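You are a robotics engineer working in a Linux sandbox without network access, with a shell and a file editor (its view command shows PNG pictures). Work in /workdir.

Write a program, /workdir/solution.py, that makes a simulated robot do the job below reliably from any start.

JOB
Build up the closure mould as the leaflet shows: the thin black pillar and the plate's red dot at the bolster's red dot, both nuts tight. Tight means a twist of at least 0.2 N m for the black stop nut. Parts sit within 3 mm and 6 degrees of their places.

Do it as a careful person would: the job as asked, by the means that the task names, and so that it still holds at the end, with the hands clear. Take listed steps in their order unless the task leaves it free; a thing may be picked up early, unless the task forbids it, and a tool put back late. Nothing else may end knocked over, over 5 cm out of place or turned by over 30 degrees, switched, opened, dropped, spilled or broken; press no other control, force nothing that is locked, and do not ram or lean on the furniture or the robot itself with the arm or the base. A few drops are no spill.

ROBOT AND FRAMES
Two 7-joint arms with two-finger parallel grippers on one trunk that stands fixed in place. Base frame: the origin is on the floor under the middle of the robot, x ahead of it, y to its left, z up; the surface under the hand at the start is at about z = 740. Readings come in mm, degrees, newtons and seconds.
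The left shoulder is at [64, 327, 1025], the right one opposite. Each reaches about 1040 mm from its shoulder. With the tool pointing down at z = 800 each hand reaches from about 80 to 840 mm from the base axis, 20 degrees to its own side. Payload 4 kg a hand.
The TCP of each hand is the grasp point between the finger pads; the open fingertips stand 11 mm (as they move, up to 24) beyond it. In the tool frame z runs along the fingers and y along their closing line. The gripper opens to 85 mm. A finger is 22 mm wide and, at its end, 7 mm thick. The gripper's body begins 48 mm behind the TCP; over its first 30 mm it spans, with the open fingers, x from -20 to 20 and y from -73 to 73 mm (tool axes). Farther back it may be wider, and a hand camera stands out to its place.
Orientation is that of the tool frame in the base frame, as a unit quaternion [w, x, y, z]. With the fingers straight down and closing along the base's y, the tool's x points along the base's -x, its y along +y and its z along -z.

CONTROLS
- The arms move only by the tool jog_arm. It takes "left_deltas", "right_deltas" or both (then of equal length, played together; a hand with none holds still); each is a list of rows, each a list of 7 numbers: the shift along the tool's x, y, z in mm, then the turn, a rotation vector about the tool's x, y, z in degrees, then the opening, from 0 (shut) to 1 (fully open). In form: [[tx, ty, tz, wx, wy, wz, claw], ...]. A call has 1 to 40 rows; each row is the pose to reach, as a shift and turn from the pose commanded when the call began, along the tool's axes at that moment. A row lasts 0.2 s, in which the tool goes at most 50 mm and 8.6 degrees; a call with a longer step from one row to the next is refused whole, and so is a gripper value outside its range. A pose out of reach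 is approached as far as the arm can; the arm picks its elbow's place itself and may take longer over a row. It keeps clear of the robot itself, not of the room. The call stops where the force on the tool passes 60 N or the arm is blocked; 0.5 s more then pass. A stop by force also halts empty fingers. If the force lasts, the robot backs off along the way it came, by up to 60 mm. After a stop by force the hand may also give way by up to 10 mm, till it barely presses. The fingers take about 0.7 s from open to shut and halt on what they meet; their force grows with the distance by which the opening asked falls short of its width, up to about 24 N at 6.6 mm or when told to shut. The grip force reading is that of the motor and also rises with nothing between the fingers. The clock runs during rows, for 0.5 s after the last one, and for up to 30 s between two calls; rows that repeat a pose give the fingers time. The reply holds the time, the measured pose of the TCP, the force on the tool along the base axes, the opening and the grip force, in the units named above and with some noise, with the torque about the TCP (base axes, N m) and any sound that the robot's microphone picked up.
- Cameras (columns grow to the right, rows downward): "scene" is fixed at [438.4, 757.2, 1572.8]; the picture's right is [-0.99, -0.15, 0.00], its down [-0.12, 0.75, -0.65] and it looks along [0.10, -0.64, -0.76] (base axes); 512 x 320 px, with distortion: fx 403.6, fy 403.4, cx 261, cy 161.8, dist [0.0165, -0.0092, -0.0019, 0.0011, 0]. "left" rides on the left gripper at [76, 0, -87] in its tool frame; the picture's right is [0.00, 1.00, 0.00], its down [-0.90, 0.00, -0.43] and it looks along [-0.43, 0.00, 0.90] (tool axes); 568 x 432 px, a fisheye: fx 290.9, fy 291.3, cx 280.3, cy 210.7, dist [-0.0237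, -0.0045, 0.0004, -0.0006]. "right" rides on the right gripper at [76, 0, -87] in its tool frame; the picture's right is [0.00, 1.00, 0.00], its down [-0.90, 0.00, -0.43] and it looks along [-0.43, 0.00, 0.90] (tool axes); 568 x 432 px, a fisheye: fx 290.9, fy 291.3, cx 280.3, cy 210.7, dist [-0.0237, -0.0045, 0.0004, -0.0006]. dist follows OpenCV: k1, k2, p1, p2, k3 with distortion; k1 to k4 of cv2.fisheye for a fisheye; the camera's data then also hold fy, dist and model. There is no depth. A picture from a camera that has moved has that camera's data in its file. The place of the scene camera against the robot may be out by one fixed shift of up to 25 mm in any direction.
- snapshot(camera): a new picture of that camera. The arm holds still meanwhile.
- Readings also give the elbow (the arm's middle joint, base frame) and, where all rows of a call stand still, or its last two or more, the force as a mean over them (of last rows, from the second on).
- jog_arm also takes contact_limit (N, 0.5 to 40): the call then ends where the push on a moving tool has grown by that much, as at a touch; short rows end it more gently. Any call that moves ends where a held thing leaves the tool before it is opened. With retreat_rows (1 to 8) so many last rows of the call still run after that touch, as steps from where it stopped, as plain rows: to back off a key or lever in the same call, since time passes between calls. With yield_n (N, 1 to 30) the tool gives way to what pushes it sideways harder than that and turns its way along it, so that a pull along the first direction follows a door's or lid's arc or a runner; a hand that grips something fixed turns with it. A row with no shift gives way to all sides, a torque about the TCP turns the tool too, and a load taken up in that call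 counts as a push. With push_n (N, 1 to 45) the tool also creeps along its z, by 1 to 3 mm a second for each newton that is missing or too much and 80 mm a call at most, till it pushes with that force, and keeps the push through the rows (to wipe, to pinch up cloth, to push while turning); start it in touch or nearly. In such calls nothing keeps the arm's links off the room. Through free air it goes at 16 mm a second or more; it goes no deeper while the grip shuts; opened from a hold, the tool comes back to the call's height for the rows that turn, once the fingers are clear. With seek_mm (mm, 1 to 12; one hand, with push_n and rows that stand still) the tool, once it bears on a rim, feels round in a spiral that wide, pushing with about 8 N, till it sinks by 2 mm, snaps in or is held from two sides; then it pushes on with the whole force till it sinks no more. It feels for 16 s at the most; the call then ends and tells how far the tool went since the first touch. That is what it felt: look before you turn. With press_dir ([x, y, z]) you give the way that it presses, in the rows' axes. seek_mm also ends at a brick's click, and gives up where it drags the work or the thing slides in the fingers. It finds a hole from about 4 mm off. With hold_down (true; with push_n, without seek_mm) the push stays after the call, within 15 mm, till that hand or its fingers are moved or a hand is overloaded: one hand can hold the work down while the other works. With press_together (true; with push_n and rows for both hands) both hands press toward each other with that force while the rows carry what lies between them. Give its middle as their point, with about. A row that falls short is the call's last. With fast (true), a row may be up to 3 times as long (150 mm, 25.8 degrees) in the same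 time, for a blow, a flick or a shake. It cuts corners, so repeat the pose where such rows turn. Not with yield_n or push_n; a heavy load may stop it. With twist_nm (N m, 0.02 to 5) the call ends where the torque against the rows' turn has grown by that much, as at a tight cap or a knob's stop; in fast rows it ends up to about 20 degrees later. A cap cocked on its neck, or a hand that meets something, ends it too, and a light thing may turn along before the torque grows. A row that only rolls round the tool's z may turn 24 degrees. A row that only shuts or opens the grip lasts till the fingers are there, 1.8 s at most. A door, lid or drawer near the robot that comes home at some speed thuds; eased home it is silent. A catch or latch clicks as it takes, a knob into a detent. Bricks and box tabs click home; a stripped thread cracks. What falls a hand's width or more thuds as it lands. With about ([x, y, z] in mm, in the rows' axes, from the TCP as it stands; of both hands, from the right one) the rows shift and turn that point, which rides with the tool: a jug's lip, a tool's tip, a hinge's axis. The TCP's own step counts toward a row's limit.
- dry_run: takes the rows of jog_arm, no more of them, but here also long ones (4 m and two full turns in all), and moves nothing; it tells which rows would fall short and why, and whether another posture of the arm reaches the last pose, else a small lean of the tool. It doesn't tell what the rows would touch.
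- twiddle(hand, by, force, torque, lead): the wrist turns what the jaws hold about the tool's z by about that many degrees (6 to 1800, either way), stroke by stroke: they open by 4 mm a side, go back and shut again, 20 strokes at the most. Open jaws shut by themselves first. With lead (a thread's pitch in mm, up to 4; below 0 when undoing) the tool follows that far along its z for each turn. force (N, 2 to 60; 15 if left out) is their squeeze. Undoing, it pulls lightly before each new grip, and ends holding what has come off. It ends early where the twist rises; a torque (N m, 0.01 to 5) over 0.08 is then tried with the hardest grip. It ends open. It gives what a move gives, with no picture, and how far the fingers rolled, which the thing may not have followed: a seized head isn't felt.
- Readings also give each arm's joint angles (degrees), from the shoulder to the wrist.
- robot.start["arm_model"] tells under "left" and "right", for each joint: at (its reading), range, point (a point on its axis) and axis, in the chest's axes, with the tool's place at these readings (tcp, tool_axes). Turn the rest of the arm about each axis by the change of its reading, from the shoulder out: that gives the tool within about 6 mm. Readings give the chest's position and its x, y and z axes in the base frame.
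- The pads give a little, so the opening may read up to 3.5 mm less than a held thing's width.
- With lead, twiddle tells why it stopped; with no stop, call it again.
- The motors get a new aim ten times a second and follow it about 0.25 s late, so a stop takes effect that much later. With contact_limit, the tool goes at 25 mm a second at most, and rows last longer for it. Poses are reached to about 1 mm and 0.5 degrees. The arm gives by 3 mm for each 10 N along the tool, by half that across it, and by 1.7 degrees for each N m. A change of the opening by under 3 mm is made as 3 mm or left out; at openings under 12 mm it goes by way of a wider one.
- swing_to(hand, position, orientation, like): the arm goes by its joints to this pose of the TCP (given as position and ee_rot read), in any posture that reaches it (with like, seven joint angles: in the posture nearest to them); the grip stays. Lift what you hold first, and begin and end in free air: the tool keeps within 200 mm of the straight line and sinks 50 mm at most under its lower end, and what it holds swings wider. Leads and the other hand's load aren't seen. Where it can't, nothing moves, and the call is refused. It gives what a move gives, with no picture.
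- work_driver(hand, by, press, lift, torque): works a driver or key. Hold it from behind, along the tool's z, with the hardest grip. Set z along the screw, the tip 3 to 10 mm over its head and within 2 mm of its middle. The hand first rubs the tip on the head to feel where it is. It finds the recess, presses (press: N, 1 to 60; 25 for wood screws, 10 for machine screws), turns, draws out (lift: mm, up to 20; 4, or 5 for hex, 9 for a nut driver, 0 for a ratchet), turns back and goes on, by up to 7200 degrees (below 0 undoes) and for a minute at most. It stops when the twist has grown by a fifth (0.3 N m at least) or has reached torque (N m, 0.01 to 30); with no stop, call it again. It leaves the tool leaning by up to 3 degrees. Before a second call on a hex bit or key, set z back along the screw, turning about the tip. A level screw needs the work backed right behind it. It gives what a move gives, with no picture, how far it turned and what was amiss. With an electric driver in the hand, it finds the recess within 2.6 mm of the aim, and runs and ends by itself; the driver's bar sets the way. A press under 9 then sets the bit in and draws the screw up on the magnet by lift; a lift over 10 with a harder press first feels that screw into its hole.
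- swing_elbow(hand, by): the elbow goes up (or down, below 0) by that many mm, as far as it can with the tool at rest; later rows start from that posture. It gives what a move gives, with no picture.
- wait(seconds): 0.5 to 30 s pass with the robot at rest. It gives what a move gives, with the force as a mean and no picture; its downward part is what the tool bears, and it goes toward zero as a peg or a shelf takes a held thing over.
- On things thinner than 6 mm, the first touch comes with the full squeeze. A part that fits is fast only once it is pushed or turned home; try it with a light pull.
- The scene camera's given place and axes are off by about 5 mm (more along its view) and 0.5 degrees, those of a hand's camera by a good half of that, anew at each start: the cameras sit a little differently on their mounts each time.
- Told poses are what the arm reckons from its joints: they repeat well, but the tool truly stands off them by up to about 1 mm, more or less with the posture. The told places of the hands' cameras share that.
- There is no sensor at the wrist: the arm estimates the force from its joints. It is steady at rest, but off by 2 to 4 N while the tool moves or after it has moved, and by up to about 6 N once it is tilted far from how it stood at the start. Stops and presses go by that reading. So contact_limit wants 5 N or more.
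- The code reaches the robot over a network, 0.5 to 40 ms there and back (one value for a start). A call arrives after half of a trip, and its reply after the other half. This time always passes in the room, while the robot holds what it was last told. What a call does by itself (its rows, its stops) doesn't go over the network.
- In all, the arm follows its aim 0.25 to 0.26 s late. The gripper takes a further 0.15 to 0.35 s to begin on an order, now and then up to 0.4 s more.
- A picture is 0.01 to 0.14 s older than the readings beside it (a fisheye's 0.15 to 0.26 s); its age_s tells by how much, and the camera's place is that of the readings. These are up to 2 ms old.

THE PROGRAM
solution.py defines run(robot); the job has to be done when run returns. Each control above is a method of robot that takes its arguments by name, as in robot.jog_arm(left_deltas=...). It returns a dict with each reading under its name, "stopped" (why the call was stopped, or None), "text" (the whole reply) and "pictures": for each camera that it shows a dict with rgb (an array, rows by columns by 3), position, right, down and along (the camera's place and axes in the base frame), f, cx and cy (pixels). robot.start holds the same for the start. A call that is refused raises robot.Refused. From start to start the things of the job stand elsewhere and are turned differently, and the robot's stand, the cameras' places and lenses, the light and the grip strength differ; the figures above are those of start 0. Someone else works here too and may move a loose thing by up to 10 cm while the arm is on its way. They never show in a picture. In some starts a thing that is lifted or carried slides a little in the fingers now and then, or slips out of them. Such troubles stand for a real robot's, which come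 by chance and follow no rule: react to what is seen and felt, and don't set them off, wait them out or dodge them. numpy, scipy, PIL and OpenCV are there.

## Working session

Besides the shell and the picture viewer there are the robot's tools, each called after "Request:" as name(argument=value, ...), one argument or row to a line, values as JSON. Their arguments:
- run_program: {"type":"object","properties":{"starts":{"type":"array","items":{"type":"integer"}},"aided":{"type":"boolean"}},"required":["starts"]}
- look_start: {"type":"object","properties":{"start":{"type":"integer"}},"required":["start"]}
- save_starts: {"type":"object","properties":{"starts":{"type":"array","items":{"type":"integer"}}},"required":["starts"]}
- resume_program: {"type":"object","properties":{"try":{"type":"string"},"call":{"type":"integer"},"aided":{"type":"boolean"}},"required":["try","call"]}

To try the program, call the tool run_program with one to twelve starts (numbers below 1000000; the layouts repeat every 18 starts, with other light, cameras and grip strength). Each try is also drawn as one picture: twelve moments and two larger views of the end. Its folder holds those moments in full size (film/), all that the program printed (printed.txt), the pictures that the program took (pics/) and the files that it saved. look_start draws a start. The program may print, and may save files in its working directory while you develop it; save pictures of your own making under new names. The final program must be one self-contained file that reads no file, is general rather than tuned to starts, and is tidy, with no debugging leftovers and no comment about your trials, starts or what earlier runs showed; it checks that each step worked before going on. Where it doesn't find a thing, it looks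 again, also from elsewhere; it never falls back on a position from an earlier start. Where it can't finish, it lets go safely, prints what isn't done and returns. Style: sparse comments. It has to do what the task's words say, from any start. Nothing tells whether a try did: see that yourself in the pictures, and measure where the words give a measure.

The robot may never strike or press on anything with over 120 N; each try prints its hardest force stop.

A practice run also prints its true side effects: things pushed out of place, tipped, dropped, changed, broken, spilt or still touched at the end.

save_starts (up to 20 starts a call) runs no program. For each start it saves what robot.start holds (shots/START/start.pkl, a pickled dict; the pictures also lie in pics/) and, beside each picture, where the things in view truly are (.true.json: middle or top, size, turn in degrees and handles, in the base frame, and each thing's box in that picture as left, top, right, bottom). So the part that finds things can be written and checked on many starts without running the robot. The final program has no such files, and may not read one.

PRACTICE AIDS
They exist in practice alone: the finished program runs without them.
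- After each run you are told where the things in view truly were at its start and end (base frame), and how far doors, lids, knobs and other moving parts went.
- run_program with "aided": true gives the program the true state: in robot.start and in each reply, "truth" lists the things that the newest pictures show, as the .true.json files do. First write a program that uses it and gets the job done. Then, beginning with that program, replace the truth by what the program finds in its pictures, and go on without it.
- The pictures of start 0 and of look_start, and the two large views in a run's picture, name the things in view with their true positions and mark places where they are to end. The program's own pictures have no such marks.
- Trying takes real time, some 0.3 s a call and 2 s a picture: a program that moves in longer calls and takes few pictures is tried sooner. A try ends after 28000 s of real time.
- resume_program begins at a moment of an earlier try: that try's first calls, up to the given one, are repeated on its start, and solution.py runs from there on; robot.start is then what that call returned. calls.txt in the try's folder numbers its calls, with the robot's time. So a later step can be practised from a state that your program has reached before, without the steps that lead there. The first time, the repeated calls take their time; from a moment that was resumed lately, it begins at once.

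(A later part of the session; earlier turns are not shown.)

Request:
run_program(
  starts=[22,23,24,26,30,31,32,33],
  aided=true,
)

```text
start 22: the program ran to its end; ended at 1068 s after 348 calls; force stops 0; side effects: none; picture: runs/016_start22/film.png
truly, at the start (base frame, mm): thin black pillar middle [644.0, 213.0, 787.0], turned -72.0 degrees; die spring middle [684.0, 57.0, 752.0], turned 84.0 degrees; guide pillar middle [660.0, 163.0, 787.0], turned -72.0 degrees; die spring middle [636.0, -57.0, 752.0], turned 98.0 degrees; guide pillar middle [613.0, 312.0, 787.0], turned -72.0 degrees; die spring middle [645.0, -108.0, 752.0], turned 177.0 degrees; guide pillar middle [628.0, 262.0, 787.0], turned -72.0 degrees; die spring middle [488.0, -175.0, 752.0], turned 152.0 degrees; mould core middle [573.0, 383.0, 776.0], turned -154.0 degrees; stripper ring middle [413.0, -30.0, 748.0], turned 116.0 degrees; mould core middle [500.0, 202.0, 776.0], turned -15.0 degrees; stripper ring middle [514.0, -377.0, 748.0], turned 25.0 degrees; mould core middle [400.0, 53.0, 776.0], turned 41.0 degrees; stripper ring middle [577.0, -246.0, 748.0], turned -65.0 degrees; mould core middle [740.0, 402.0, 776.0], turned 103.0 degrees; stripper ring middle [433.0, -326.0, 748.0], turned -12.0 degrees
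truly, at the end (base frame, mm): thin black pillar middle [494.0, 96.0, 808.0], turned -87.0 degrees; guide pillar middle [586.0, 96.0, 808.0], turned -87.0 degrees; die spring middle [494.0, -56.0, 804.0], turned -172.0 degrees; guide pillar middle [586.0, -56.0, 808.0], turned -103.0 degrees; die spring middle [587.0, -57.0, 804.0], turned 162.0 degrees; guide pillar middle [494.0, -56.0, 808.0], turned -102.0 degrees; mould core middle [513.0, 53.0, 812.0], turned -179.0 degrees; stripper ring middle [567.0, -13.0, 827.0], turned 131.0 degrees; mould core middle [567.0, 53.0, 812.0], turned 0.0 degrees; stripper ring middle [568.0, 53.0, 827.0], turned 54.0 degrees; mould core middle [513.0, -13.0, 812.0], turned 0.0 degrees; stripper ring middle [514.0, 53.0, 827.0], turned -96.0 degrees; mould core middle [567.0, -13.0, 812.0], turned 90.0 degrees; stripper ring middle [514.0, -13.0, 827.0], turned 18.0 degrees; stripper plate middle [540.0, 20.0, 838.0], turned -90.0 degrees; black stop nut middle [540.0, -60.0, 843.0], turned -168.0 degrees
The mould is built up and both nuts are tight.

start 23: the program ran to its end; ended at 1128 s after 378 calls; force stops 0; side effects: none; picture: runs/016_start23/film.png
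truly, at the start (base frame, mm): thin black pillar middle [669.0, 187.0, 787.0], turned -92.0 degrees; die spring middle [677.0, -92.0, 752.0], turned 88.0 degrees; guide pillar middle [668.0, 135.0, 787.0], turned -92.0 degrees; die spring middle [504.0, -199.0, 752.0], turned -78.0 degrees; guide pillar middle [672.0, 291.0, 787.0], turned -92.0 degrees; die spring middle [371.0, -153.0, 752.0], turned -128.0 degrees; guide pillar middle [670.0, 239.0, 787.0], turned -92.0 degrees; die spring middle [655.0, -159.0, 752.0], turned 2.0 degrees; mould core middle [628.0, 372.0, 776.0], turned -174.0 degrees; stripper ring middle [588.0, -223.0, 748.0], turned -72.0 degrees; mould core middle [401.0, 108.0, 776.0], turned 55.0 degrees; stripper ring middle [437.0, -155.0, 748.0], turned 39.0 degrees; mould core middle [557.0, 198.0, 776.0], turned 44.0 degrees; stripper ring middle [424.0, 18.0, 748.0], turned -111.0 degrees; mould core middle [689.0, 31.0, 776.0], turned 167.0 degrees; stripper ring middle [424.0, -243.0, 748.0], turned -33.0 degrees
truly, at the end (base frame, mm): thin black pillar middle [494.0, 96.0, 808.0], turned -107.0 degrees; die spring middle [587.0, -56.0, 804.0], turned 28.0 degrees; guide pillar middle [586.0, 96.0, 808.0], turned -107.0 degrees; guide pillar middle [586.0, -56.0, 808.0], turned -122.0 degrees; guide pillar middle [494.0, -56.0, 808.0], turned -106.0 degrees; die spring middle [495.0, -56.0, 804.0], turned 32.0 degrees; mould core middle [567.0, 53.0, 812.0], turned -180.0 degrees; stripper ring middle [513.0, 53.0, 827.0], turned -102.0 degrees; mould core middle [567.0, -13.0, 812.0], turned 0.0 degrees; stripper ring middle [568.0, -13.0, 827.0], turned 54.0 degrees; mould core middle [513.0, 52.0, 812.0], turned 0.0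 degrees; stripper ring middle [567.0, 53.0, 827.0], turned 129.0 degrees; mould core middle [513.0, -13.0, 812.0], turned -179.0 degrees; stripper ring middle [514.0, -13.0, 827.0], turned 42.0 degrees; stripper plate middle [540.0, 20.0, 838.0], turned -90.0 degrees; black stop nut middle [540.0, -60.0, 843.0], turned 165.0 degrees
Looking again: the fingers did not close on the nut.
The mould is built up and both nuts are tight.

start 24: the program ran to its end; ended at 1198 s after 402 calls; force stops 0; side effects: none; picture: runs/016_start24/film.png
truly, at the start (base frame, mm): thin black pillar middle [636.0, 354.0, 787.0], turned -94.0 degrees; die spring middle [486.0, 200.0, 752.0], turned -21.0 degrees; guide pillar middle [632.0, 302.0, 787.0], turned -94.0 degrees; die spring middle [430.0, -251.0, 752.0], turned 131.0 degrees; guide pillar middle [644.0, 458.0, 787.0], turned -94.0 degrees; die spring middle [479.0, -333.0, 752.0], turned 92.0 degrees; guide pillar middle [640.0, 406.0, 787.0], turned -94.0 degrees; die spring middle [473.0, -384.0, 752.0], turned -40.0 degrees; mould core middle [519.0, 276.0, 776.0], turned 23.0 degrees; stripper ring middle [444.0, -42.0, 748.0], turned 73.0 degrees; mould core middle [710.0, 259.0, 776.0], turned -157.0 degrees; stripper ring middle [496.0, 132.0, 748.0], turned 102.0 degrees; mould core middle [706.0, 17.0, 776.0], turned 102.0 degrees; stripper ring middle [507.0, -249.0, 748.0], turned -60.0 degrees; mould core middle [677.0, 87.0, 776.0], turned -122.0 degrees; stripper ring middle [551.0, -149.0, 748.0], turned -3.0 degrees
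truly, at the end (base frame, mm): thin black pillar middle [544.0, 146.0, 808.0], turned -110.0 degrees; guide pillar middle [636.0, 146.0, 808.0], turned -125.0 degrees; die spring middle [636.0, 145.0, 804.0], turned -126.0 degrees; guide pillar middle [636.0, -6.0, 808.0], turned -140.0 degrees; die spring middle [636.0, -6.0, 804.0], turned 16.0 degrees; guide pillar middle [544.0, -6.0, 808.0], turned -125.0 degrees; die spring middle [545.0, -6.0, 804.0], turned 5.0 degrees; mould core middle [563.0, 103.0, 812.0], turned 1.0 degrees; stripper ring middle [563.0, 103.0, 827.0], turned 87.0 degrees; mould core middle [617.0, 103.0, 812.0], turned 179.0 degrees; stripper ring middle [564.0, 37.0, 827.0], turned 172.0 degrees; mould core middle [563.0, 37.0, 812.0], turned 90.0 degrees; stripper ring middle [617.0, 37.0, 827.0], turned -90.0 degrees; mould core middle [617.0, 37.0, 812.0], turned 179.0 degrees; stripper ring middle [617.0, 103.0, 827.0], turned 57.0 degrees; stripper plate middle [590.0, 70.0, 838.0], turned -90.0 degrees
Looking again: the ring slipped out of the fingers.
Looking again: the ring slipped out of the fingers.
The mould is built up and both nuts are tight.

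start 26: the program ran to its end; ended at 1105 s after 354 calls; force stops 0; side effects: none; picture: runs/016_start26/film.png
truly, at the start (base frame, mm): thin black pillar middle [588.0, 260.0, 787.0], turned -99.0 degrees; die spring middle [469.0, -35.0, 752.0], turned -131.0 degrees; guide pillar middle [579.0, 208.0, 787.0], turned -99.0 degrees; die spring middle [492.0, -473.0, 752.0], turned -80.0 degrees; guide pillar middle [605.0, 362.0, 787.0], turned -99.0 degrees; die spring middle [751.0, -53.0, 752.0], turned -27.0 degrees; guide pillar middle [596.0, 311.0, 787.0], turned -99.0 degrees; die spring middle [458.0, -371.0, 752.0], turned -117.0 degrees; mould core middle [530.0, 489.0, 776.0], turned -130.0 degrees; stripper ring middle [542.0, -303.0, 748.0], turned 38.0 degrees; mould core middle [775.0, 284.0, 776.0], turned -24.0 degrees; stripper ring middle [527.0, -231.0, 748.0], turned -165.0 degrees; mould core middle [693.0, 336.0, 776.0], turned -77.0 degrees; stripper ring middle [458.0, -93.0, 748.0], turned 145.0 degrees; mould core middle [444.0, 72.0, 776.0], turned 129.0 degrees; stripper ring middle [637.0, -176.0, 748.0], turned 81.0 degrees
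truly, at the end (base frame, mm): thin black pillar middle [544.0, 96.0, 809.0], turned -115.0 degrees; die spring middle [545.0, 95.0, 804.0], turned -131.0 degrees; guide pillar middle [636.0, 96.0, 809.0], turned -115.0 degrees; die spring middle [636.0, -56.0, 804.0], turned -110.0 degrees; guide pillar middle [544.0, -56.0, 808.0], turned -130.0 degrees; guide pillar middle [636.0, -56.0, 808.0], turned -130.0 degrees; die spring middle [544.0, -56.0, 804.0], turned -68.0 degrees; mould core middle [563.0, 53.0, 812.0], turned -179.0 degrees; stripper ring middle [617.0, -13.0, 827.0], turned 22.0 degrees; mould core middle [563.0, -13.0, 812.0], turned -90.0 degrees; stripper ring middle [563.0, -13.0, 827.0], turned -150.0 degrees; mould core middle [617.0, 53.0, 812.0], turned -90.0 degrees; stripper ring middle [617.0, 52.0, 827.0], turned -156.0 degrees; mould core middle [617.0, -13.0, 812.0], turned 91.0 degrees; stripper ring middle [563.0, 53.0, 827.0], turned 51.0 degrees; stripper plate middle [591.0, 20.0, 838.0], turned -90.0 degrees
The mould is built up and both nuts are tight.

start 30: the program ran to its end; ended at 1546 s after 443 calls; force stops 0; side effects: none; picture: runs/016_start30/film.png
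truly, at the start (base frame, mm): thin black pillar middle [633.0, 302.0, 787.0], turned -77.0 degrees; die spring middle [527.0, -93.0, 752.0], turned -79.0 degrees; guide pillar middle [645.0, 252.0, 787.0], turned -77.0 degrees; die spring middle [448.0, 122.0, 752.0], turned -77.0 degrees; guide pillar middle [609.0, 403.0, 787.0], turned -77.0 degrees; die spring middle [451.0, -256.0, 752.0], turned 54.0 degrees; guide pillar middle [621.0, 353.0, 787.0], turned -77.0 degrees; die spring middle [458.0, -89.0, 752.0], turned -48.0 degrees; mould core middle [656.0, 490.0, 776.0], turned 2.0 degrees; stripper ring middle [702.0, 31.0, 748.0], turned -104.0 degrees; mould core middle [678.0, 168.0, 776.0], turned 145.0 degrees; stripper ring middle [533.0, -169.0, 748.0], turned 140.0 degrees; mould core middle [783.0, 311.0, 776.0], turned -155.0 degrees; stripper ring middle [478.0, 54.0, 748.0], turned -39.0 degrees; mould core middle [467.0, 171.0, 776.0], turned -88.0 degrees; stripper ring middle [512.0, -257.0, 748.0], turned -132.0 degrees
truly, at the end (base frame, mm): thin black pillar middle [544.0, 146.0, 809.0], turned -91.0 degrees; die spring middle [545.0, -6.0, 804.0], turned 93.0 degrees; guide pillar middle [636.0, -6.0, 808.0], turned -107.0 degrees; guide pillar middle [544.0, -6.0, 808.0], turned -129.0 degrees; die spring middle [637.0, -6.0, 804.0], turned 69.0 degrees; guide pillar middle [636.0, 146.0, 808.0], turned -107.0 degrees; mould core middle [617.0, 103.0, 812.0], turned 0.0 degrees; stripper ring middle [563.0, 37.0, 827.0], turned -74.0 degrees; mould core middle [617.0, 37.0, 812.0], turned 91.0 degrees; stripper ring middle [617.0, 103.0, 827.0], turned -160.0 degrees; mould core middle [563.0, 37.0, 812.0], turned -178.0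 degrees; stripper ring middle [617.0, 37.0, 827.0], turned -84.0 degrees; mould core middle [563.0, 103.0, 812.0], turned -89.0 degrees; stripper ring middle [563.0, 103.0, 827.0], turned -161.0 degrees; stripper plate middle [590.0, 70.0, 838.0], turned -90.0 degrees; black stop nut middle [590.0, -10.0, 843.0], turned -156.0 degrees
Looking again: the core slipped out of the fingers.
Looking again: the pillar slipped out of the fingers.
Looking again: the spring slipped out of the fingers.
The mould is built up and both nuts are tight.

start 31: the program ran to its end; ended at 1250 s after 432 calls; force stops 0; side effects: none; picture: runs/016_start31/film.png
truly, at the start (base frame, mm): thin black pillar middle [618.0, 145.0, 787.0], turned -79.0 degrees; die spring middle [505.0, -274.0, 752.0], turned 153.0 degrees; guide pillar middle [628.0, 94.0, 787.0], turned -79.0 degrees; die spring middle [528.0, -360.0, 752.0], turned -178.0 degrees; guide pillar middle [599.0, 247.0, 787.0], turned -79.0 degrees; die spring middle [460.0, -406.0, 752.0], turned -54.0 degrees; guide pillar middle [609.0, 196.0, 787.0], turned -79.0 degrees; die spring middle [675.0, -510.0, 752.0], turned -89.0 degrees; mould core middle [681.0, 354.0, 776.0], turned 112.0 degrees; stripper ring middle [454.0, -97.0, 748.0], turned 15.0 degrees; mould core middle [468.0, 32.0, 776.0], turned 157.0 degrees; stripper ring middle [451.0, -490.0, 748.0], turned -120.0 degrees; mould core middle [507.0, 147.0, 776.0], turned -19.0 degrees; stripper ring middle [702.0, -41.0, 748.0], turned -48.0 degrees; mould core middle [707.0, 238.0, 776.0], turned -87.0 degrees; stripper ring middle [597.0, -576.0, 748.0], turned -113.0 degrees
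truly, at the end (base frame, mm): thin black pillar middle [544.0, -4.0, 809.0], turned -94.0 degrees; die spring middle [637.0, -156.0, 804.0], turned 109.0 degrees; guide pillar middle [636.0, -4.0, 809.0], turned -79.0 degrees; guide pillar middle [544.0, -156.0, 809.0], turned -109.0 degrees; die spring middle [545.0, -156.0, 804.0], turned 7.0 degrees; guide pillar middle [636.0, -156.0, 809.0], turned -109.0 degrees; mould core middle [563.0, -47.0, 812.0], turned 91.0 degrees; stripper ring middle [618.0, -47.0, 827.0], turned 15.0 degrees; mould core middle [617.0, -113.0, 812.0], turned -180.0 degrees; stripper ring middle [563.0, -46.0, 827.0], turned -120.0 degrees; mould core middle [563.0, -113.0, 812.0], turned 0.0 degrees; stripper ring middle [618.0, -112.0, 827.0], turned -78.0 degrees; mould core middle [617.0, -47.0, 812.0], turned -90.0 degrees; stripper ring middle [563.0, -113.0, 827.0], turned -96.0 degrees; stripper plate middle [591.0, -79.0, 838.0], turned -90.0 degrees; black stop nut middle [590.0, -160.0, 843.0], turned -168.0 degrees
Looking again: the plate slipped out of the fingers.
Looking again: the ring slipped out of the fingers.
Looking again: the fingers did not close on the ring.
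The mould is built up and both nuts are tight.

start 32: the program ran to its end; ended at 1486 s after 375 calls; force stops 0; side effects: none; picture: runs/016_start32/film.png
truly, at the start (base frame, mm): thin black pillar middle [664.0, 186.0, 787.0], turned -99.0 degrees; die spring middle [689.0, -90.0, 752.0], turned -24.0 degrees; guide pillar middle [656.0, 134.0, 787.0], turned -99.0 degrees; die spring middle [459.0, -138.0, 752.0], turned 35.0 degrees; guide pillar middle [679.0, 289.0, 787.0], turned -99.0 degrees; die spring middle [418.0, -26.0, 752.0], turned 78.0 degrees; guide pillar middle [671.0, 237.0, 787.0], turned -99.0 degrees; die spring middle [437.0, -295.0, 752.0], turned 113.0 degrees; mould core middle [460.0, 92.0, 776.0], turned 0.0 degrees; stripper ring middle [447.0, -379.0, 748.0], turned 145.0 degrees; mould core middle [542.0, 240.0, 776.0], turned -59.0 degrees; stripper ring middle [533.0, -501.0, 748.0], turned -22.0 degrees; mould core middle [591.0, 371.0, 776.0], turned -13.0 degrees; stripper ring middle [538.0, -263.0, 748.0], turned 141.0 degrees; mould core middle [686.0, 382.0, 776.0], turned 40.0 degrees; stripper ring middle [425.0, -205.0, 748.0], turned 4.0 degrees
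truly, at the end (base frame, mm): thin black pillar middle [494.0, 96.0, 808.0], turned -114.0 degrees; die spring middle [586.0, -57.0, 804.0], turned -84.0 degrees; guide pillar middle [586.0, 96.0, 808.0], turned -114.0 degrees; guide pillar middle [586.0, -56.0, 808.0], turned -118.0 degrees; guide pillar middle [494.0, -56.0, 808.0], turned -113.0 degrees; die spring middle [494.0, -56.0, 804.0], turned 158.0 degrees; mould core middle [513.0, -13.0, 812.0], turned -1.0 degrees; stripper ring middle [513.0, -14.0, 827.0], turned 175.0 degrees; mould core middle [567.0, 53.0, 812.0], turned -90.0 degrees; stripper ring middle [513.0, 53.0, 827.0], turned -23.0 degrees; mould core middle [567.0, -13.0, 812.0], turned -91.0 degrees; stripper ring middle [567.0, 52.0, 827.0], turned 156.0 degrees; mould core middle [513.0, 53.0, 812.0], turned 0.0 degrees; stripper ring middle [568.0, -13.0, 827.0], turned 34.0 degrees; stripper plate middle [540.0, 19.0, 838.0], turned -90.0 degrees; black stop nut middle [540.0, -60.0, 843.0], turned 34.0 degrees
Looking again: the pillar slipped out of the fingers.
The mould is built up and both nuts are tight.

start 33: the program ran to its end; ended at 1043 s after 349 calls; force stops 0; side effects: none; picture: runs/016_start33/film.png
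truly, at the start (base frame, mm): thin black pillar middle [768.0, 268.0, 787.0], turned -85.0 degrees; die spring middle [846.0, -57.0, 752.0], turned 114.0 degrees; guide pillar middle [772.0, 216.0, 787.0], turned -85.0 degrees; die spring middle [558.0, -132.0, 752.0], turned -45.0 degrees; guide pillar middle [759.0, 372.0, 787.0], turned -85.0 degrees; die spring middle [634.0, -127.0, 752.0], turned -114.0 degrees; guide pillar middle [763.0, 320.0, 787.0], turned -85.0 degrees; die spring middle [551.0, -185.0, 752.0], turned -55.0 degrees; mould core middle [644.0, 447.0, 776.0], turned -7.0 degrees; stripper ring middle [625.0, -190.0, 748.0], turned -100.0 degrees; mould core middle [577.0, -19.0, 776.0], turned 12.0 degrees; stripper ring middle [585.0, -468.0, 748.0], turned 53.0 degrees; mould core middle [583.0, 43.0, 776.0], turned -155.0 degrees; stripper ring middle [649.0, -276.0, 748.0], turned -36.0 degrees; mould core middle [649.0, 212.0, 776.0], turned 103.0 degrees; stripper ring middle [586.0, -313.0, 748.0], turned 14.0 degrees
truly, at the end (base frame, mm): thin black pillar middle [644.0, 96.0, 808.0], turned -100.0 degrees; die spring middle [645.0, -56.0, 804.0], turned 174.0 degrees; guide pillar middle [736.0, -56.0, 808.0], turned -130.0 degrees; die spring middle [645.0, 95.0, 804.0], turned -45.0 degrees; guide pillar middle [644.0, -56.0, 808.0], turned -115.0 degrees; die spring middle [737.0, -56.0, 804.0], turned -129.0 degrees; guide pillar middle [736.0, 96.0, 809.0], turned -100.0 degrees; mould core middle [663.0, -13.0, 812.0], turned -90.0 degrees; stripper ring middle [717.0, 53.0, 827.0], turned -37.0 degrees; mould core middle [717.0, 52.0, 812.0], turned 0.0 degrees; stripper ring middle [717.0, -13.0, 827.0], turned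 128.0 degrees; mould core middle [717.0, -13.0, 812.0], turned 179.0 degrees; stripper ring middle [664.0, 53.0, 827.0], turned -97.0 degrees; mould core middle [663.0, 53.0, 812.0], turned 90.0 degrees; stripper ring middle [664.0, -13.0, 827.0], turned 13.0 degrees; stripper plate middle [691.0, 20.0, 838.0], turned -90.0 degrees
The mould is built up and both nuts are tight.
```

```bash
cd /workdir; ls; ls runs; cat dev/ev.sh; wc -l dev/p*.py
```

```text
bak2
dev
pics
runs
shots
solution.py
start0
v
002_start5
003_start5
004_start5
005_start0
005_start2
005_start3
005_start9
006_start0
006_start11
006_start16
006_start2
006_start3
006_start9
007_start5
008_start2
008_start3
008_start5
009_start0
009_start1
009_start10
009_start7
010_start11
011_start11
011_start16
011_start2
011_start9
012_start9
013_start18
013_start19
013_start20
013_start21
016_start22
016_start23
016_start24
016_start26
016_start30
016_start31
016_start32
016_start33
#!/bin/bash
# events of a run, briefly
for r in "$@"; do echo "== $r"; grep -E 'DROPPED|ASTRAY|FOUND|SLID|NUT|twiddled|off the route|searched|short by (wiggle|seek)|refused' /workdir/runs/$r/log.txt | cut -c1-${W:-150}; done
  199 dev/p1_geom.py
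  356 dev/p2_things.py
  183 dev/p2b_hunt.py
  192 dev/p3_arm.py
  152 dev/p4_plan.py
  336 dev/p5_look.py
  439 dev/p6_job.py
 1857 total
```

```bash
cd /workdir/dev; cat p1_geom.py p2_things.py
```

```text
"""Builds up the closure mould: cores, pillars, springs, plate, rings, stop nuts."""
import collections
import contextlib
import copy
import functools
import itertools
import re
from types import SimpleNamespace

import cv2
import numpy as np
from scipy import ndimage
from scipy.spatial.transform import Rotation

TABLE = 740.0
UP = np.array([0.0, 0.0, 1.0])
FLIP = np.diag([1.0, -1.0, -1.0])
CAMERA_AT = np.array([76.0, 0.0, -87.0])
SIGHT = np.array([-0.43, 0.0, 0.9])
USUAL_MAT = (-0.19, -0.13, 5.0)


# ---------------------------------------------------------------- geometry

def turn(vec):
    return Rotation.from_rotvec(vec, degrees=True).as_matrix()


def turn_of(R):
    return Rotation.from_matrix(R).as_rotvec(degrees=True)


def rz(deg):
    c, s = np.cos(np.radians(deg)), np.sin(np.radians(deg))
    return np.array([[c, -s, 0], [s, c, 0], [0, 0, 1.0]])


def wrap(deg, period=360.0):
    return (deg + period / 2) % period - period / 2


def heading(v):
    return float(np.degrees(np.arctan2(v[1], v[0])))


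def unit(v):
    return v / (np.linalg.norm(v, axis=-1, keepdims=True) + 1e-12)


def apart(a, b):
    return float(np.hypot(a[0] - b[0], a[1] - b[1]))


def at(p, z):
    return np.array([p[0], p[1], z], float)


def angle(a, b):
    return float(np.degrees(np.arccos(np.clip(unit(a) @ unit(b), -1, 1))))


def align(a, b):
    """The least turn that takes direction a to direction b."""
    axis = np.cross(a, b)
    return turn(unit(axis) * np.degrees(np.arctan2(np.linalg.norm(axis), np.dot(a, b))))


def tool(az, lean=0.0):
    """Tool pointing down, its camera toward az and its fingers leaning that way."""
    return rz(az) @ turn([0, -lean, 0]) @ FLIP


def split(R):
    """Tool axes as an azimuth and the tilt that is left over."""
    az = heading(align(R[:, 2], -UP) @ R[:, 0])
    return az, turn_of(rz(-az) @ R @ FLIP)


def grid(x0, x1, y0, y1, z, step):
    x, y = np.meshgrid(np.arange(x0, x1, step), np.arange(y0, y1, step))
    return np.stack([x, y, np.full_like(x, z, dtype=float)], -1)


# ---------------------------------------------------------------- pictures

def ramp(v, a, b):
    return np.clip((v - a) / (b - a), 0, 1).astype(np.float32)


class View:
    """One picture with its camera, and colour maps relative to the bench's mat."""

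    def __init__(self, pic, mat=None):
        self.rgb = np.asarray(pic['rgb'], np.float32)
        self.p = np.array(pic['position'], float)
        u, _, vt = np.linalg.svd(np.array([pic['right'], pic['down'], pic['along']], float).T)
        self.R = u @ vt
        self.f = np.array([pic['f'], pic.get('fy', pic['f'])], float)
        self.c = np.array([pic['cx'], pic['cy']], float)
        self.dist = np.array(pic.get('dist', np.zeros(5)), float)
        self.fisheye = pic.get('model') == 'fisheye'
        self.lens = np.zeros(self.rgb.shape[:2], np.float32)
        self.lens[3:-3, 3:-3] = 1
        if self.fisheye:
            rows, cols = np.indices(self.lens.shape)
            self.lens[np.hypot(cols - self.c[0], rows - self.c[1]) > 0.98 * self.f[0]] = 0
        self.open = self.lens.copy()
        self.mat = mat
        self.maps = self.classify()

    def classify(self):
        log = np.log(cv2.GaussianBlur(self.rgb, (0, 0), 0.8) + 8)
        r, b, light = log[..., 0] - log[..., 1], log[..., 2] - log[..., 1], log.mean(2)
        green = (r < -0.06) & (b < 0.1) & (r + b < -0.2) & (light > 4.0)
        if self.mat is not None:
            green &= np.hypot(r - self.mat[0], b - self.mat[1]) < 0.08
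        elif green.any():
            # Other greenish tops are bluer than the mat.
            green &= r - b > np.percentile((r - b)[green], 85) - 0.1
        if green.sum() > 500:
            self.mat = [np.median(m[green]) for m in (r, b, light)]
        r, b, light = (m - level for m, level in zip((r, b, light), self.mat or USUAL_MAT))
        lit, burnt = ramp(light, -0.85, -0.55), ramp(self.rgb.min(2), 225, 240)
        steel = ramp(r, 0.08, 0.16) * ramp(r, 0.4, 0.3) * ramp(b, -0.02, 0.04) * ramp(b, 0.45, 0.35) * lit
        gold = ramp(r - b, 0.25, 0.45) * ramp(b, 0.0, -0.1)
        # Glare bleaches the top of a ring, but not its sides.
        glare = ramp(light, 0.15, 0.3) * ramp(cv2.GaussianBlur(gold, (0, 0), 4), 0.01, 0.05)
        return {'mat': ramp(np.hypot(r, b), 0.14, 0.07) * lit * (1 - burnt),
                'steel': np.maximum(steel, burnt),
                'blue': ramp(b - r, 0.25, 0.45) * ramp(b, 0.25, 0.4),
                'gold': np.maximum(gold, glare),
                'red': ramp(r, 0.35, 0.6) * ramp(b, -0.05, 0.05),
                'dark': ramp(light, -0.4, -0.8) * ramp(b - r, 0.35, 0.2) * ramp(r - b, 0.35, 0.2)}

    def cover(self, balls):
        """Marks the pixels that these balls hide."""
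        far = np.linalg.norm(balls[:, :3] - self.p, axis=1)
        ahead = (balls[:, :3] - self.p) @ self.R[:, 2] > 0.25 * far
        ahead &= far > 2 * balls[:, 3]
        for uv, size in zip(self.project(balls[ahead, :3]), balls[ahead, 3] / far[ahead]):
            cv2.circle(self.open, (int(uv[0]), int(uv[1])), int(1.2 * size * self.f[0] + 9), 0, -1)

    def shifted(self, mount):
        view = copy.copy(self)
        view.p, view.R = self.p + self.R @ mount[:3], self.R @ turn(mount[3:6])
        return view

    def tinted(self):
        """The picture's colours alone, without its light and shade."""
        view = copy.copy(self)
        view.rgb = 300 * (self.rgb + 10) / (self.rgb + 10).mean(2, keepdims=True)
        return view

    def project(self, pts):
        q = (np.asarray(pts, float) - self.p) @ self.R
        k = self.dist
        if self.fisheye:
            r = np.hypot(q[..., 0], q[..., 1]) + 1e-9
            t = np.arctan2(r, q[..., 2])
            t2 = np.minimum(t * t, 2.0)
            s = t * (1 + t2 * (k[0] + t2 * (k[1] + t2 * (k[2] + t2 * k[3])))) / r
            return q[..., :2] * s[..., None] * self.f + self.c
        xy = q[..., :2] / np.maximum(q[..., 2:], 1.0)
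        r2 = np.minimum((xy * xy).sum(-1, keepdims=True), 1.5)
        return xy * (1 + r2 * (k[0] + r2 * k[1])) * self.f + self.c

    def depths(self, things):
        """How far it is to these things at each pixel of a hand's camera."""
        rows, cols = np.indices(self.lens.shape)[:, ::2, ::2]
        xy = (np.stack([cols, rows], -1) + 0.5 - self.c) / self.f
        r = np.linalg.norm(xy, axis=2, keepdims=True)
        t = r / (1 + r ** 2 * (self.dist[0] + r ** 2 * self.dist[1]))
        rays = np.dstack([unit(xy) * np.sin(t), np.cos(t)]) @ self.R.T
        depth = np.full(rows.shape, 1e4, np.float32)
        for thing in things:
            far = np.linalg.norm(thing.middle - self.p)
            cone = rays @ (thing.middle - self.p) > np.sqrt(max(far ** 2 - (thing.size + 3) ** 2, 0))
            aimed, way = rays[cone], np.full(cone.sum(), max(far - thing.size, 0.0))
            for _ in range(18):
                gap = thing.distance(self.p + way[:, None] * aimed)
                way += gap * (gap > 1)
            depth[cone] = np.minimum(depth[cone], np.where(gap < 2, way, 1e4))
        return cv2.resize(depth, self.lens.shape[::-1], interpolation=cv2.INTER_NEAREST)

    def sample(self, img, pts):
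        uv = self.project(pts).astype(np.float32)
        return cv2.remap(img, uv[..., 0], uv[..., 1], cv2.INTER_LINEAR)


def find_bench(views):
    """The way the bench faces, and its extent (near, far, right, left) in axes turned that way."""
    pts = grid(-200, 1400, -1400, 1400, TABLE, 8)
    mat = np.max([v.sample(v.maps['mat'], pts) for v in views], 0) > 0.6
    labels, count = ndimage.label(ndimage.binary_opening(mat, iterations=3))
    sizes = np.bincount(labels.ravel())[1:]
    xy = pts[np.isin(labels, 1 + np.flatnonzero(sizes > 0.15 * sizes.max()))][:, :2]
    facing = float(max(range(-80, 81), key=lambda a: np.percentile(xy @ rz(a)[:2, 0], 0.3)))
    low, high = np.percentile(xy @ rz(facing)[:2, :2], [0.3, 99.7], axis=0)
    return facing, np.array([low[0], high[0], low[1], high[1]])


# ---------------------------------------------------------------- the things

def rod(r, z0, z1, edges='', x=0.0):
    return SimpleNamespace(x=x, a=r, b=None, z0=z0, z1=z1, edges=edges)


def block(a, b, z0, z1, edges='', x=0.0):
    return SimpleNamespace(x=x, a=a, b=b, z0=z0, z1=z1, edges=edges)


def circle(x, y, z, r, n=28):
    a = np.arange(n) * 2 * np.pi / n
    return np.column_stack([x + r * np.cos(a), y + r * np.sin(a), np.full(n, z), -np.sin(a), np.cos(a), 0 * a])


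def segment(p, q, gap=2.5):
    p, q = np.array(p, float), np.array(q, float)
    n = int(np.clip(np.linalg.norm(q - p) / gap, 1, 24))
    s = (np.arange(n)[:, None] + 1) / (n + 1)
    return np.hstack([p + s * (q - p), np.tile(unit(q - p), (n, 1))])


def oblong(x, y, z, a, b):
    c = [(x + a, y + b, z), (x - a, y + b, z), (x - a, y - b, z), (x + a, y - b, z)]
    return np.vstack([segment(c[i - 1], c[i]) for i in range(4)])


CORNERS = [(-1, -1), (-1, 1), (1, 1), (1, -1)]
POCKETS = [(33.0 * a, 27.0 * b) for a, b in CORNERS]
BORES = [(76.0 * a, 46.0 * b) for a, b in CORNERS]
STUDS = [(-80.0, 0.0), (80.0, 0.0)]
SLOTS = [-78.0, -26.0, 26.0, 78.0]
DECK = 52.0

# Each thing stands on z = 0. Edges to fit: top, bottom, sides; 'o' keeps the outline only.
SOLIDS = {
    'bolster': [block(97.5, 65.5, 0, DECK), block(121, 65.5, 0, 10)] + [rod(4, DECK, DECK + 43, x=x) for x, _ in STUDS],
    'plate': [block(96, 61.5, 0, 10, 't'), rod(5.5, 10, 25), rod(9.8, 25, 43, 't')],
    'rack': [block(105, 20, 0, 30.5, 't')],
    'leaflet': [block(212, 3, 0, 300)],
    'stand': [block(98, 213, 0, 3, x=96), block(45, 130, 0, 180, x=150)],
    'finger': [block(11, 7, 0, 60)],
    'core': [block(13.75, 13.75, 0, 15.5, 'ts'), rod(11, 15.5, 68, 's'), rod(8.95, 68, 72, 't')],
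    'pillar': [rod(6.4, 0, 1.5, 'b'), rod(8, 1.5, 81.5, 's'), rod(6.4, 81.5, 83, 't')],
    'thin pillar': [rod(5.5, 0, 1.5, 'b'), rod(7, 1.5, 81.5, 's'), rod(5.5, 81.5, 83, 't')],
    'spring': [rod(12.6, 2, 23.2, 'tbso')],
    'ring': [rod(15, 0, 8), rod(17.5, 8, 16, 'ts')],
    'nut': [rod(7.7, 0, 22, 'bso'), rod(13.8, 22, 33.7, 'tbso')],
}
MARKS = {
    'bolster': [oblong(x, y, DECK, 15.5, 15.5) for x, y in POCKETS] + [circle(-55.2, -56.2, DECK, 5.3)]
    + [circle(x, y, DECK, 9.1 if k else 8.0) for k, (x, y) in enumerate(BORES)],
    'plate': [circle(x, y, 10, 15.7) for x, y in POCKETS] + [circle(-56.3, -52.5, 10, 5.2)]
    + [circle(x, y, 10, 8.8 if k else 7.8) for k, (x, y) in enumerate(BORES)] + [circle(x, y, 10, 5.2) for x, y in STUDS],
    'leaflet': [segment((x, -3, 0), (x, -3, 297)) for x in (-210, 210)] + [segment((-210, -3, 0), (210, -3, 0))],
    'ring': [circle(0, 0, 16, 11.4)],
}


class Thing:
    def __init__(self, kind, p, R=None):
        self.kind, self.p, self.R = kind, np.array(p, float), np.eye(3) if R is None else R
        self.solids = SOLIDS[kind]
        self.height = max(s.z1 for s in self.solids)
        self.size = max(np.linalg.norm([abs(s.x) + s.a, s.b or 0, self.height / 2]) for s in self.solids)

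    @property
    def yaw(self):
        return heading(self.R[:, 0])

    @property
    def tilt(self):
        return angle(self.R[:, 2], UP)

    @property
    def upright(self):
        return self.tilt < 18

    @property
    def middle(self):
        return self.place([0, 0, self.height / 2])

    def place(self, local):
        return self.p + np.asarray(local, float) @ self.R.T

    def moved(self, p, R):
        other = copy.copy(self)
        other.p, other.R = np.array(p, float), R
        return other

    def flipped(self):
        return self.moved(self.place([0, 0, self.height]), self.R @ FLIP)

    def swung(self, deg):
        return self.moved(self.middle + rz(deg) @ (self.p - self.middle), rz(deg) @ self.R)

    def out_of(self, p, R):
        """This thing, given in the frame (p, R), in the base frame."""
        return self.moved(p + R @ self.p, R @ self.R)

    def into(self, p, R):
        return self.moved((self.p - p) @ R, R.T @ self.R)

    def distance(self, pts):
        q = (pts - self.p) @ self.R
        best = np.inf
        for s in self.solids:
            x, y = q[..., 0] - s.x, q[..., 1]
            d = [np.hypot(x, y) - s.a] if s.b is None else [abs(x) - s.a, abs(y) - s.b]
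            d = np.array(d + [abs(q[..., 2] - (s.z0 + s.z1) / 2) - (s.z1 - s.z0) / 2])
            best = np.minimum(best, np.sqrt((np.maximum(d, 0) ** 2).sum(0)) + np.minimum(d.max(0), 0))
        return best

    def hulls(self, margin=0.0):
        """Points round each solid."""
        return [self.place(np.vstack([circle(s.x, 0, z, s.a + margin, 10) if s.b is None
                                      else oblong(s.x, 0, z, s.a + margin, s.b + margin)[::2]
                                      for z in (s.z0, s.z1 + margin)])[:, :3]) for s in self.solids]

    def skin(self):
        """Points all over the sides."""
        return self.place(np.vstack([circle(s.x, 0, z, s.a, 12) if s.b is None else oblong(s.x, 0, z, s.a, s.b)[::2]
                                     for s in self.solids for z in np.linspace(s.z0, s.z1, int((s.z1 - s.z0) / 8) + 2)])[:, :3])

    def edges(self, eye, others=()):
        """Points and tangents of the edges that can be seen from eye."""
        e = (eye - self.p) @ self.R
        found = list(MARKS.get(self.kind, []))
        for s in self.solids:
            for z in [z for z, key in ((s.z1, 't'), (s.z0, 'b')) if key in s.edges]:
                found.append(circle(s.x, 0, z, s.a, 36) if s.b is None else oblong(0, 0, z, s.a, s.b))
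            if 's' in s.edges and s.b is not None:
                found += [segment((a * s.a, b * s.b, s.z0), (a * s.a, b * s.b, s.z1), 4) for a, b in CORNERS]
            elif 's' in s.edges and np.hypot(e[0], e[1]) > 1.5 * s.a:
                for sign in (-1, 1):
                    rim = rz(heading(e) + sign * np.degrees(np.arccos(s.a / np.hypot(e[0], e[1]))))[:, 0] * s.a
                    found.append(segment(at(rim, s.z0), at(rim, s.z1), 3.5))
        found = np.vstack(found)
        pts, tangents = self.place(found[:, :3]), found[:, 3:] @ self.R.T
        back = unit(eye - pts)
        across = np.cross(back, tangents)
        keep = np.linalg.norm(across, axis=1) > 0.25
        ray = pts[:, None] + np.arange(1.5, 95, 1.5)[:, None] * back[:, None]
        keep &= self.distance(ray).min(1) > -0.3
        for other in others:
            if other.distance(ray[:, ::8]).min() < 10:
                keep &= other.distance(ray).min(1) > 0.7
        if 'o' in self.solids[0].edges:
            line = pts[:, None] + np.arange(-40, 40, 1.0)[:, None] * back[:, None]
            aside = 0.6 * unit(across)[:, None]
            keep &= np.maximum(self.distance(line + aside).min(1), self.distance(line - aside).min(1)) > 0
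        return pts[keep], tangents[keep]


class Mould(Thing):
    """The bolster with the parts built onto it, which are kept in its own frame."""

    def __init__(self, bolster):
        super().__init__('bolster', bolster.p, bolster.R)
        self.built = []

    def pieces(self):
        return [Thing('bolster', self.p, self.R)] + [t.out_of(self.p, self.R) for t in self.built]

    def edges(self, eye, others=()):
        pieces = self.pieces()
        found = [t.edges(eye, [*others, *(o for o in pieces if o is not t)]) for t in pieces]
        return np.vstack([f[0] for f in found]), np.vstack([f[1] for f in found])


# ---------------------------------------------------------------- finding things

def disc(r0, r1, centres=((0, 0),)):
    g = grid(-r1, r1 + 0.1, -r1, r1 + 0.1, 0, min(1.0, r1 / 4))[..., :2].reshape(-1, 2)
    g = g[(np.hypot(*g.T) >= r0) & (np.hypot(*g.T) <= r1)]
    return np.vstack([g + c for c in centres])


def patch(x0, x1, y0, y1):
    return grid(x0, x1 + 0.1, y0, y1 + 0.1, 0, 1.0 if x1 - x0 < 80 else 2.0)[..., :2].reshape(-1, 2)


def frame(a, b, width):
    g = patch(-a - width, a + width, -b - width, b + width)
    return g[(abs(g[:, 0]) > a) | (abs(g[:, 1]) > b)]


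def holed(a, b, holes):
    g = patch(-a, a, -b, b)
    for centres, r in holes:
        g = g[np.linalg.norm(g[:, None] - np.array(centres), axis=2).min(1) > r]
    return g


def pose_on_table(kind, x, y, yaw, tilt=0):
    if kind == 'leaflet':
        return Thing(kind, [x, y, TABLE], rz(yaw) @ turn([-30, 0, 0]))
    thing = Thing(kind, [0, 0, 0], rz(yaw) @ turn([0, tilt, 0]))
    lowest = np.vstack(thing.hulls())[:, 2].min() if tilt else 0
    return thing.moved([x, y, TABLE] - at(thing.middle, lowest), thing.R)


# Looks from above: grid step, yaw step, yaw period and layers of (colour, height, points, weight).
LOOKS = {
    'bolster': (4, 4, 360, [('steel', DECK, holed(94, 62, [(BORES, 11), (POCKETS, 21)]), 0.4),
                            ('dark', DECK, disc(0, 6, BORES), 0.25), ('red', DECK, disc(0, 4, [(-55, -56)]), 0.2),
                            ('mat', 0, frame(135, 95, 12), 0.15)]),
    'plate': (4, 4, 360, [('steel', 10, holed(93, 59, [(BORES, 11), (POCKETS, 18), ([(0, 0)], 20)]), 0.35),
                          ('mat', 10, disc(0, 11, POCKETS), 0.25), ('red', 10, disc(0, 4, [(-56, -52.5)]), 0.2),
                          ('mat', 0, frame(100, 66, 8), 0.2)]),
    'rack': (3, 3, 180, [('steel', 30, holed(103, 18, [([(x, 0) for x in SLOTS], 11)]), 0.6),
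                         ('steel', 30, frame(107, 22, 6), -0.6), ('mat', 0, frame(115, 32, 8), 0.4)]),
    'leaflet': (6, 3, 360, [('steel', 15, patch(-206, 206, 2, 14), 0.4), ('steel', 50, patch(-206, 206, 20, 40), 0.2),
                            ('mat', 0, patch(-210, 210, -16, -4), 0.3),
                            ('mat', 15, np.vstack([patch(216, 230, 0, 16), patch(-230, -216, 0, 16)]), 0.1)]),
    'core': (2, 15, 90, [('steel', 72, disc(0, 9), 0.65), ('steel', 72, disc(13, 17), -0.45),
                           ('steel', 14, holed(13, 13, [([(0, 0)], 12)]), 0.35), ('steel', 14, frame(16, 16, 4), -0.25)]),
    'spring': (1.5, 360, 360, [('blue', 22, disc(9.5, 12.5), 0.6), ('blue', 12, disc(9.5, 12.5), 0.4),
                               ('blue', 12, disc(19, 23), -0.6)]),
    'ring': (1.5, 360, 360, [('gold', 16, disc(12.5, 17), 1.0), ('gold', 12, disc(21, 25), -0.6)]),
    'nut': (1.5, 360, 360, [('dark', 30, disc(6, 13), 0.7), ('dark', 10, disc(0, 7), 0.3),
                            ('dark', 30, disc(16, 20), -0.8)]),
    'lying nut': (2, 12, 360, [('dark', 14, patch(6, 16, -13, 13), 0.5), ('dark', 14, patch(-16, 4, -7, 7), 0.5),
                                ('dark', 14, np.vstack([patch(-17, 2, 10, 15), patch(-17, 2, -15, -10)]), -0.5),
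                                ('dark', 14, frame(20, 17, 4), -0.5)]),
}


def search(views, look, area, facing=0.0, known=(), count=1, least=0.5):
    """The best places for a look within area (in axes turned by facing), with known things blanked out."""
    step, yaw_step, period, layers = LOOKS[look]
    masks = []
    for view in views:
        masks.append(view.open.copy())
        for hull in (h for thing in known for h in thing.hulls(2.0)):
            if ((hull - view.p) @ view.R[:, 2]).max() > 0:
                cv2.fillConvexPoly(masks[-1], cv2.convexHull(view.project(hull).astype(np.int32)), 0)
    size = int(max(np.hypot(*pts.T).max() for _, _, pts, _ in layers) / step) + 2
    x0, x1, y0, y1 = np.array(area) + np.array([-1, 1, -1, 1]) * size * step
    fields = []
    for colour, z, _, _ in layers:
        pts = grid(x0, x1, y0, y1, TABLE + z, step) @ rz(facing).T
        total = weight = 0
        for view, mask in zip(views, masks):
            w = view.sample(mask, pts) * unit(view.p - pts)[..., 2].astype(np.float32) ** 4
            total, weight = total + w * view.sample(view.maps[colour], pts), weight + w
        seen = np.minimum(weight / 0.05, 1)
        fields.append((total / (weight + 1e-6) * seen, seen))
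    best = np.full(fields[0][0].shape, -1.0)
    best_yaw = np.zeros(best.shape)
    for yaw in np.arange(0, period, yaw_step):
        score = 0
        for (_, _, pts, gain), (value, seen) in zip(layers, fields):
            cells = np.rint(pts @ rz(yaw)[:2, :2].T / step).astype(int) + size
            kernel = np.zeros((2 * size + 1, 2 * size + 1), np.float32)
            np.add.at(kernel, (cells[:, 1], cells[:, 0]), 1 / len(pts))
            score = score + gain * cv2.filter2D(value, -1, kernel) / np.maximum(cv2.filter2D(seen, -1, kernel), 0.7)
        best_yaw[score > best] = yaw
        best = np.maximum(best, score)
    best, best_yaw = best[size:-size, size:-size], best_yaw[size:-size, size:-size]
    xy = grid(x0, x1, y0, y1, 0, step)[size:-size, size:-size] @ rz(facing).T
    found = []
    while len(found) < count and best.max() > least:
        k = np.unravel_index(best.argmax(), best.shape)
        thing = pose_on_table(look.replace('lying ', ''), *xy[k][:2], best_yaw[k] + facing, 90 * look.startswith('lying'))
        thing.score = float(best[k])
        found.append(thing)
        best[np.linalg.norm(xy - xy[k], axis=2) < 24] = -1
    return found


def edge_profiles(view, uv, normals, span):
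    """Edge strength along the normals, every half pixel."""
    t = np.arange(-span - 2, span + 2.1, 0.5)
    tangents = normals[:, ::-1] * [1, -1]
    line = uv[:, None] + t[:, None] * normals[:, None]
    colour = 0
    for k in (-1.5, 0, 1.5):
        q = (line + k * tangents[:, None]).astype(np.float32)
        colour = colour + cv2.remap(view.rgb, q[..., 0], q[..., 1], cv2.INTER_LINEAR) / 3
    slope = ndimage.gaussian_filter1d(colour, 1.3, axis=1, order=1)[:, 4:-4] * 2
    grey = slope.mean(2, keepdims=True)
    return np.sqrt(grey[..., 0] ** 2 + 4 * ((slope - grey) ** 2).mean(2))


def fit(thing, views, slack, pivot=None, others=(), masked=True, mount_slack=None):
    """Fits the thing's edges to the pictures.

    slack is the doubt about its pose: three shifts and three turns, about pivot = (point, axes).
    With mount_slack the camera's place on the hand is fitted too.
    Returns the fitted thing, with the share of its edges that were found, and the mount's correction.
    """
    origin, axes = pivot or (thing.middle, np.eye(3))
    sigma = np.r_[slack, np.zeros(6) if mount_slack is None else mount_slack]
    free = np.flatnonzero(sigma)
    rng = np.random.default_rng(0)

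    def posed(u):
        x = np.zeros(12)
        x[free] = u * sigma[free]
        S = turn(axes @ x[3:6])
        return thing.moved(origin + axes @ x[:3] + S @ (thing.p - origin), S @ thing.R), x[6:]

    u, share = np.zeros(len(free)), 0.0
    for span, scatter in ((22, 1.0), (8, 0.25), (4, 0), (2.5, 0), (2, 0)):
        now, mount = posed(u)
        nudged = [posed(u + 0.01 * d) for d in np.eye(len(u))]
        rates, profiles = [], []
        for view in views:
            cam = view.shifted(mount)
            pts, tangents = now.edges(cam.p, others)
            if len(pts) == 0:
                continue
            keep = cam.sample(view.open if masked else view.lens, pts[None])[0] > 0.5
            pts, tangents = pts[keep], tangents[keep]
            if len(pts) == 0:
                continue
            uv = cam.project(pts)
            normals = unit(cam.project(pts + 0.1 * tangents) - uv)[:, ::-1] * [1, -1]
            local = (pts - now.p) @ now.R
            rates.append(np.stack([((view.shifted(m).project(t.place(local)) - uv) * normals).sum(1) * 100
                                   for t, m in nudged], 1))
            profiles.append(edge_profiles(view, uv, normals, span))
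        if sum(map(len, rates)) < 15:
            share = 0.0
            break
        rates, profiles = np.vstack(rates), np.vstack(profiles)
        each = np.arange(len(rates))
        if scatter:
            worth = ndimage.gaussian_filter1d(profiles / (profiles + 8), 2.5 * scatter + 0.5, axis=1)
            worth = np.pad(worth - np.median(worth, axis=1, keepdims=True), ((0, 0), (1, 1)))
            tries = np.zeros((1, len(u)))
            for size, n in ((1.0, 250), (0.4, 50), (0.15, 25), (0.06, 15)):
                tries = np.vstack([tries] + [c + size * scatter * rng.standard_normal((n * (12 // len(tries)), len(u)))
                                             for c in tries])
                cells = np.clip(np.rint(2 * (tries @ rates.T + span)).astype(int) + 1, 0, worth.shape[1] - 1)
                merit = worth[each, cells].mean(1) - 0.004 * ((u + tries) ** 2).sum(1)
                tries = tries[np.argsort(-merit)[:12]]
            u = u + tries[0]
            continue
        offsets = np.arange(-span, span + 0.1, 0.5)
        k = np.clip((profiles * np.exp(-0.5 * (offsets / span) ** 2)).argmax(1), 1, len(offsets) - 2)
        a, b, c = profiles[each, k - 1], profiles[each, k], profiles[each, k + 1]
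        gap = offsets[k] + 0.5 * np.clip(0.5 * (a - c) / np.minimum(a - 2 * b + c, -1e-6), -1, 1)
        trust = ramp(b, 1.5, 6) * (b >= np.maximum(a, c))
        d = np.zeros(len(u))
        for _ in range(6):
            w = trust / (1 + ((gap - rates @ d) / 0.6) ** 2)
            d = np.linalg.solve(rates.T @ (rates * w[:, None]) + np.eye(len(u)), rates.T @ (w * gap) - u)
        u = u + d
        share = float(np.mean((abs(gap - rates @ d) < 1.0) & (trust > 0.4)))
    result, mount = posed(u)
    result.share = share
    return result, mount
```

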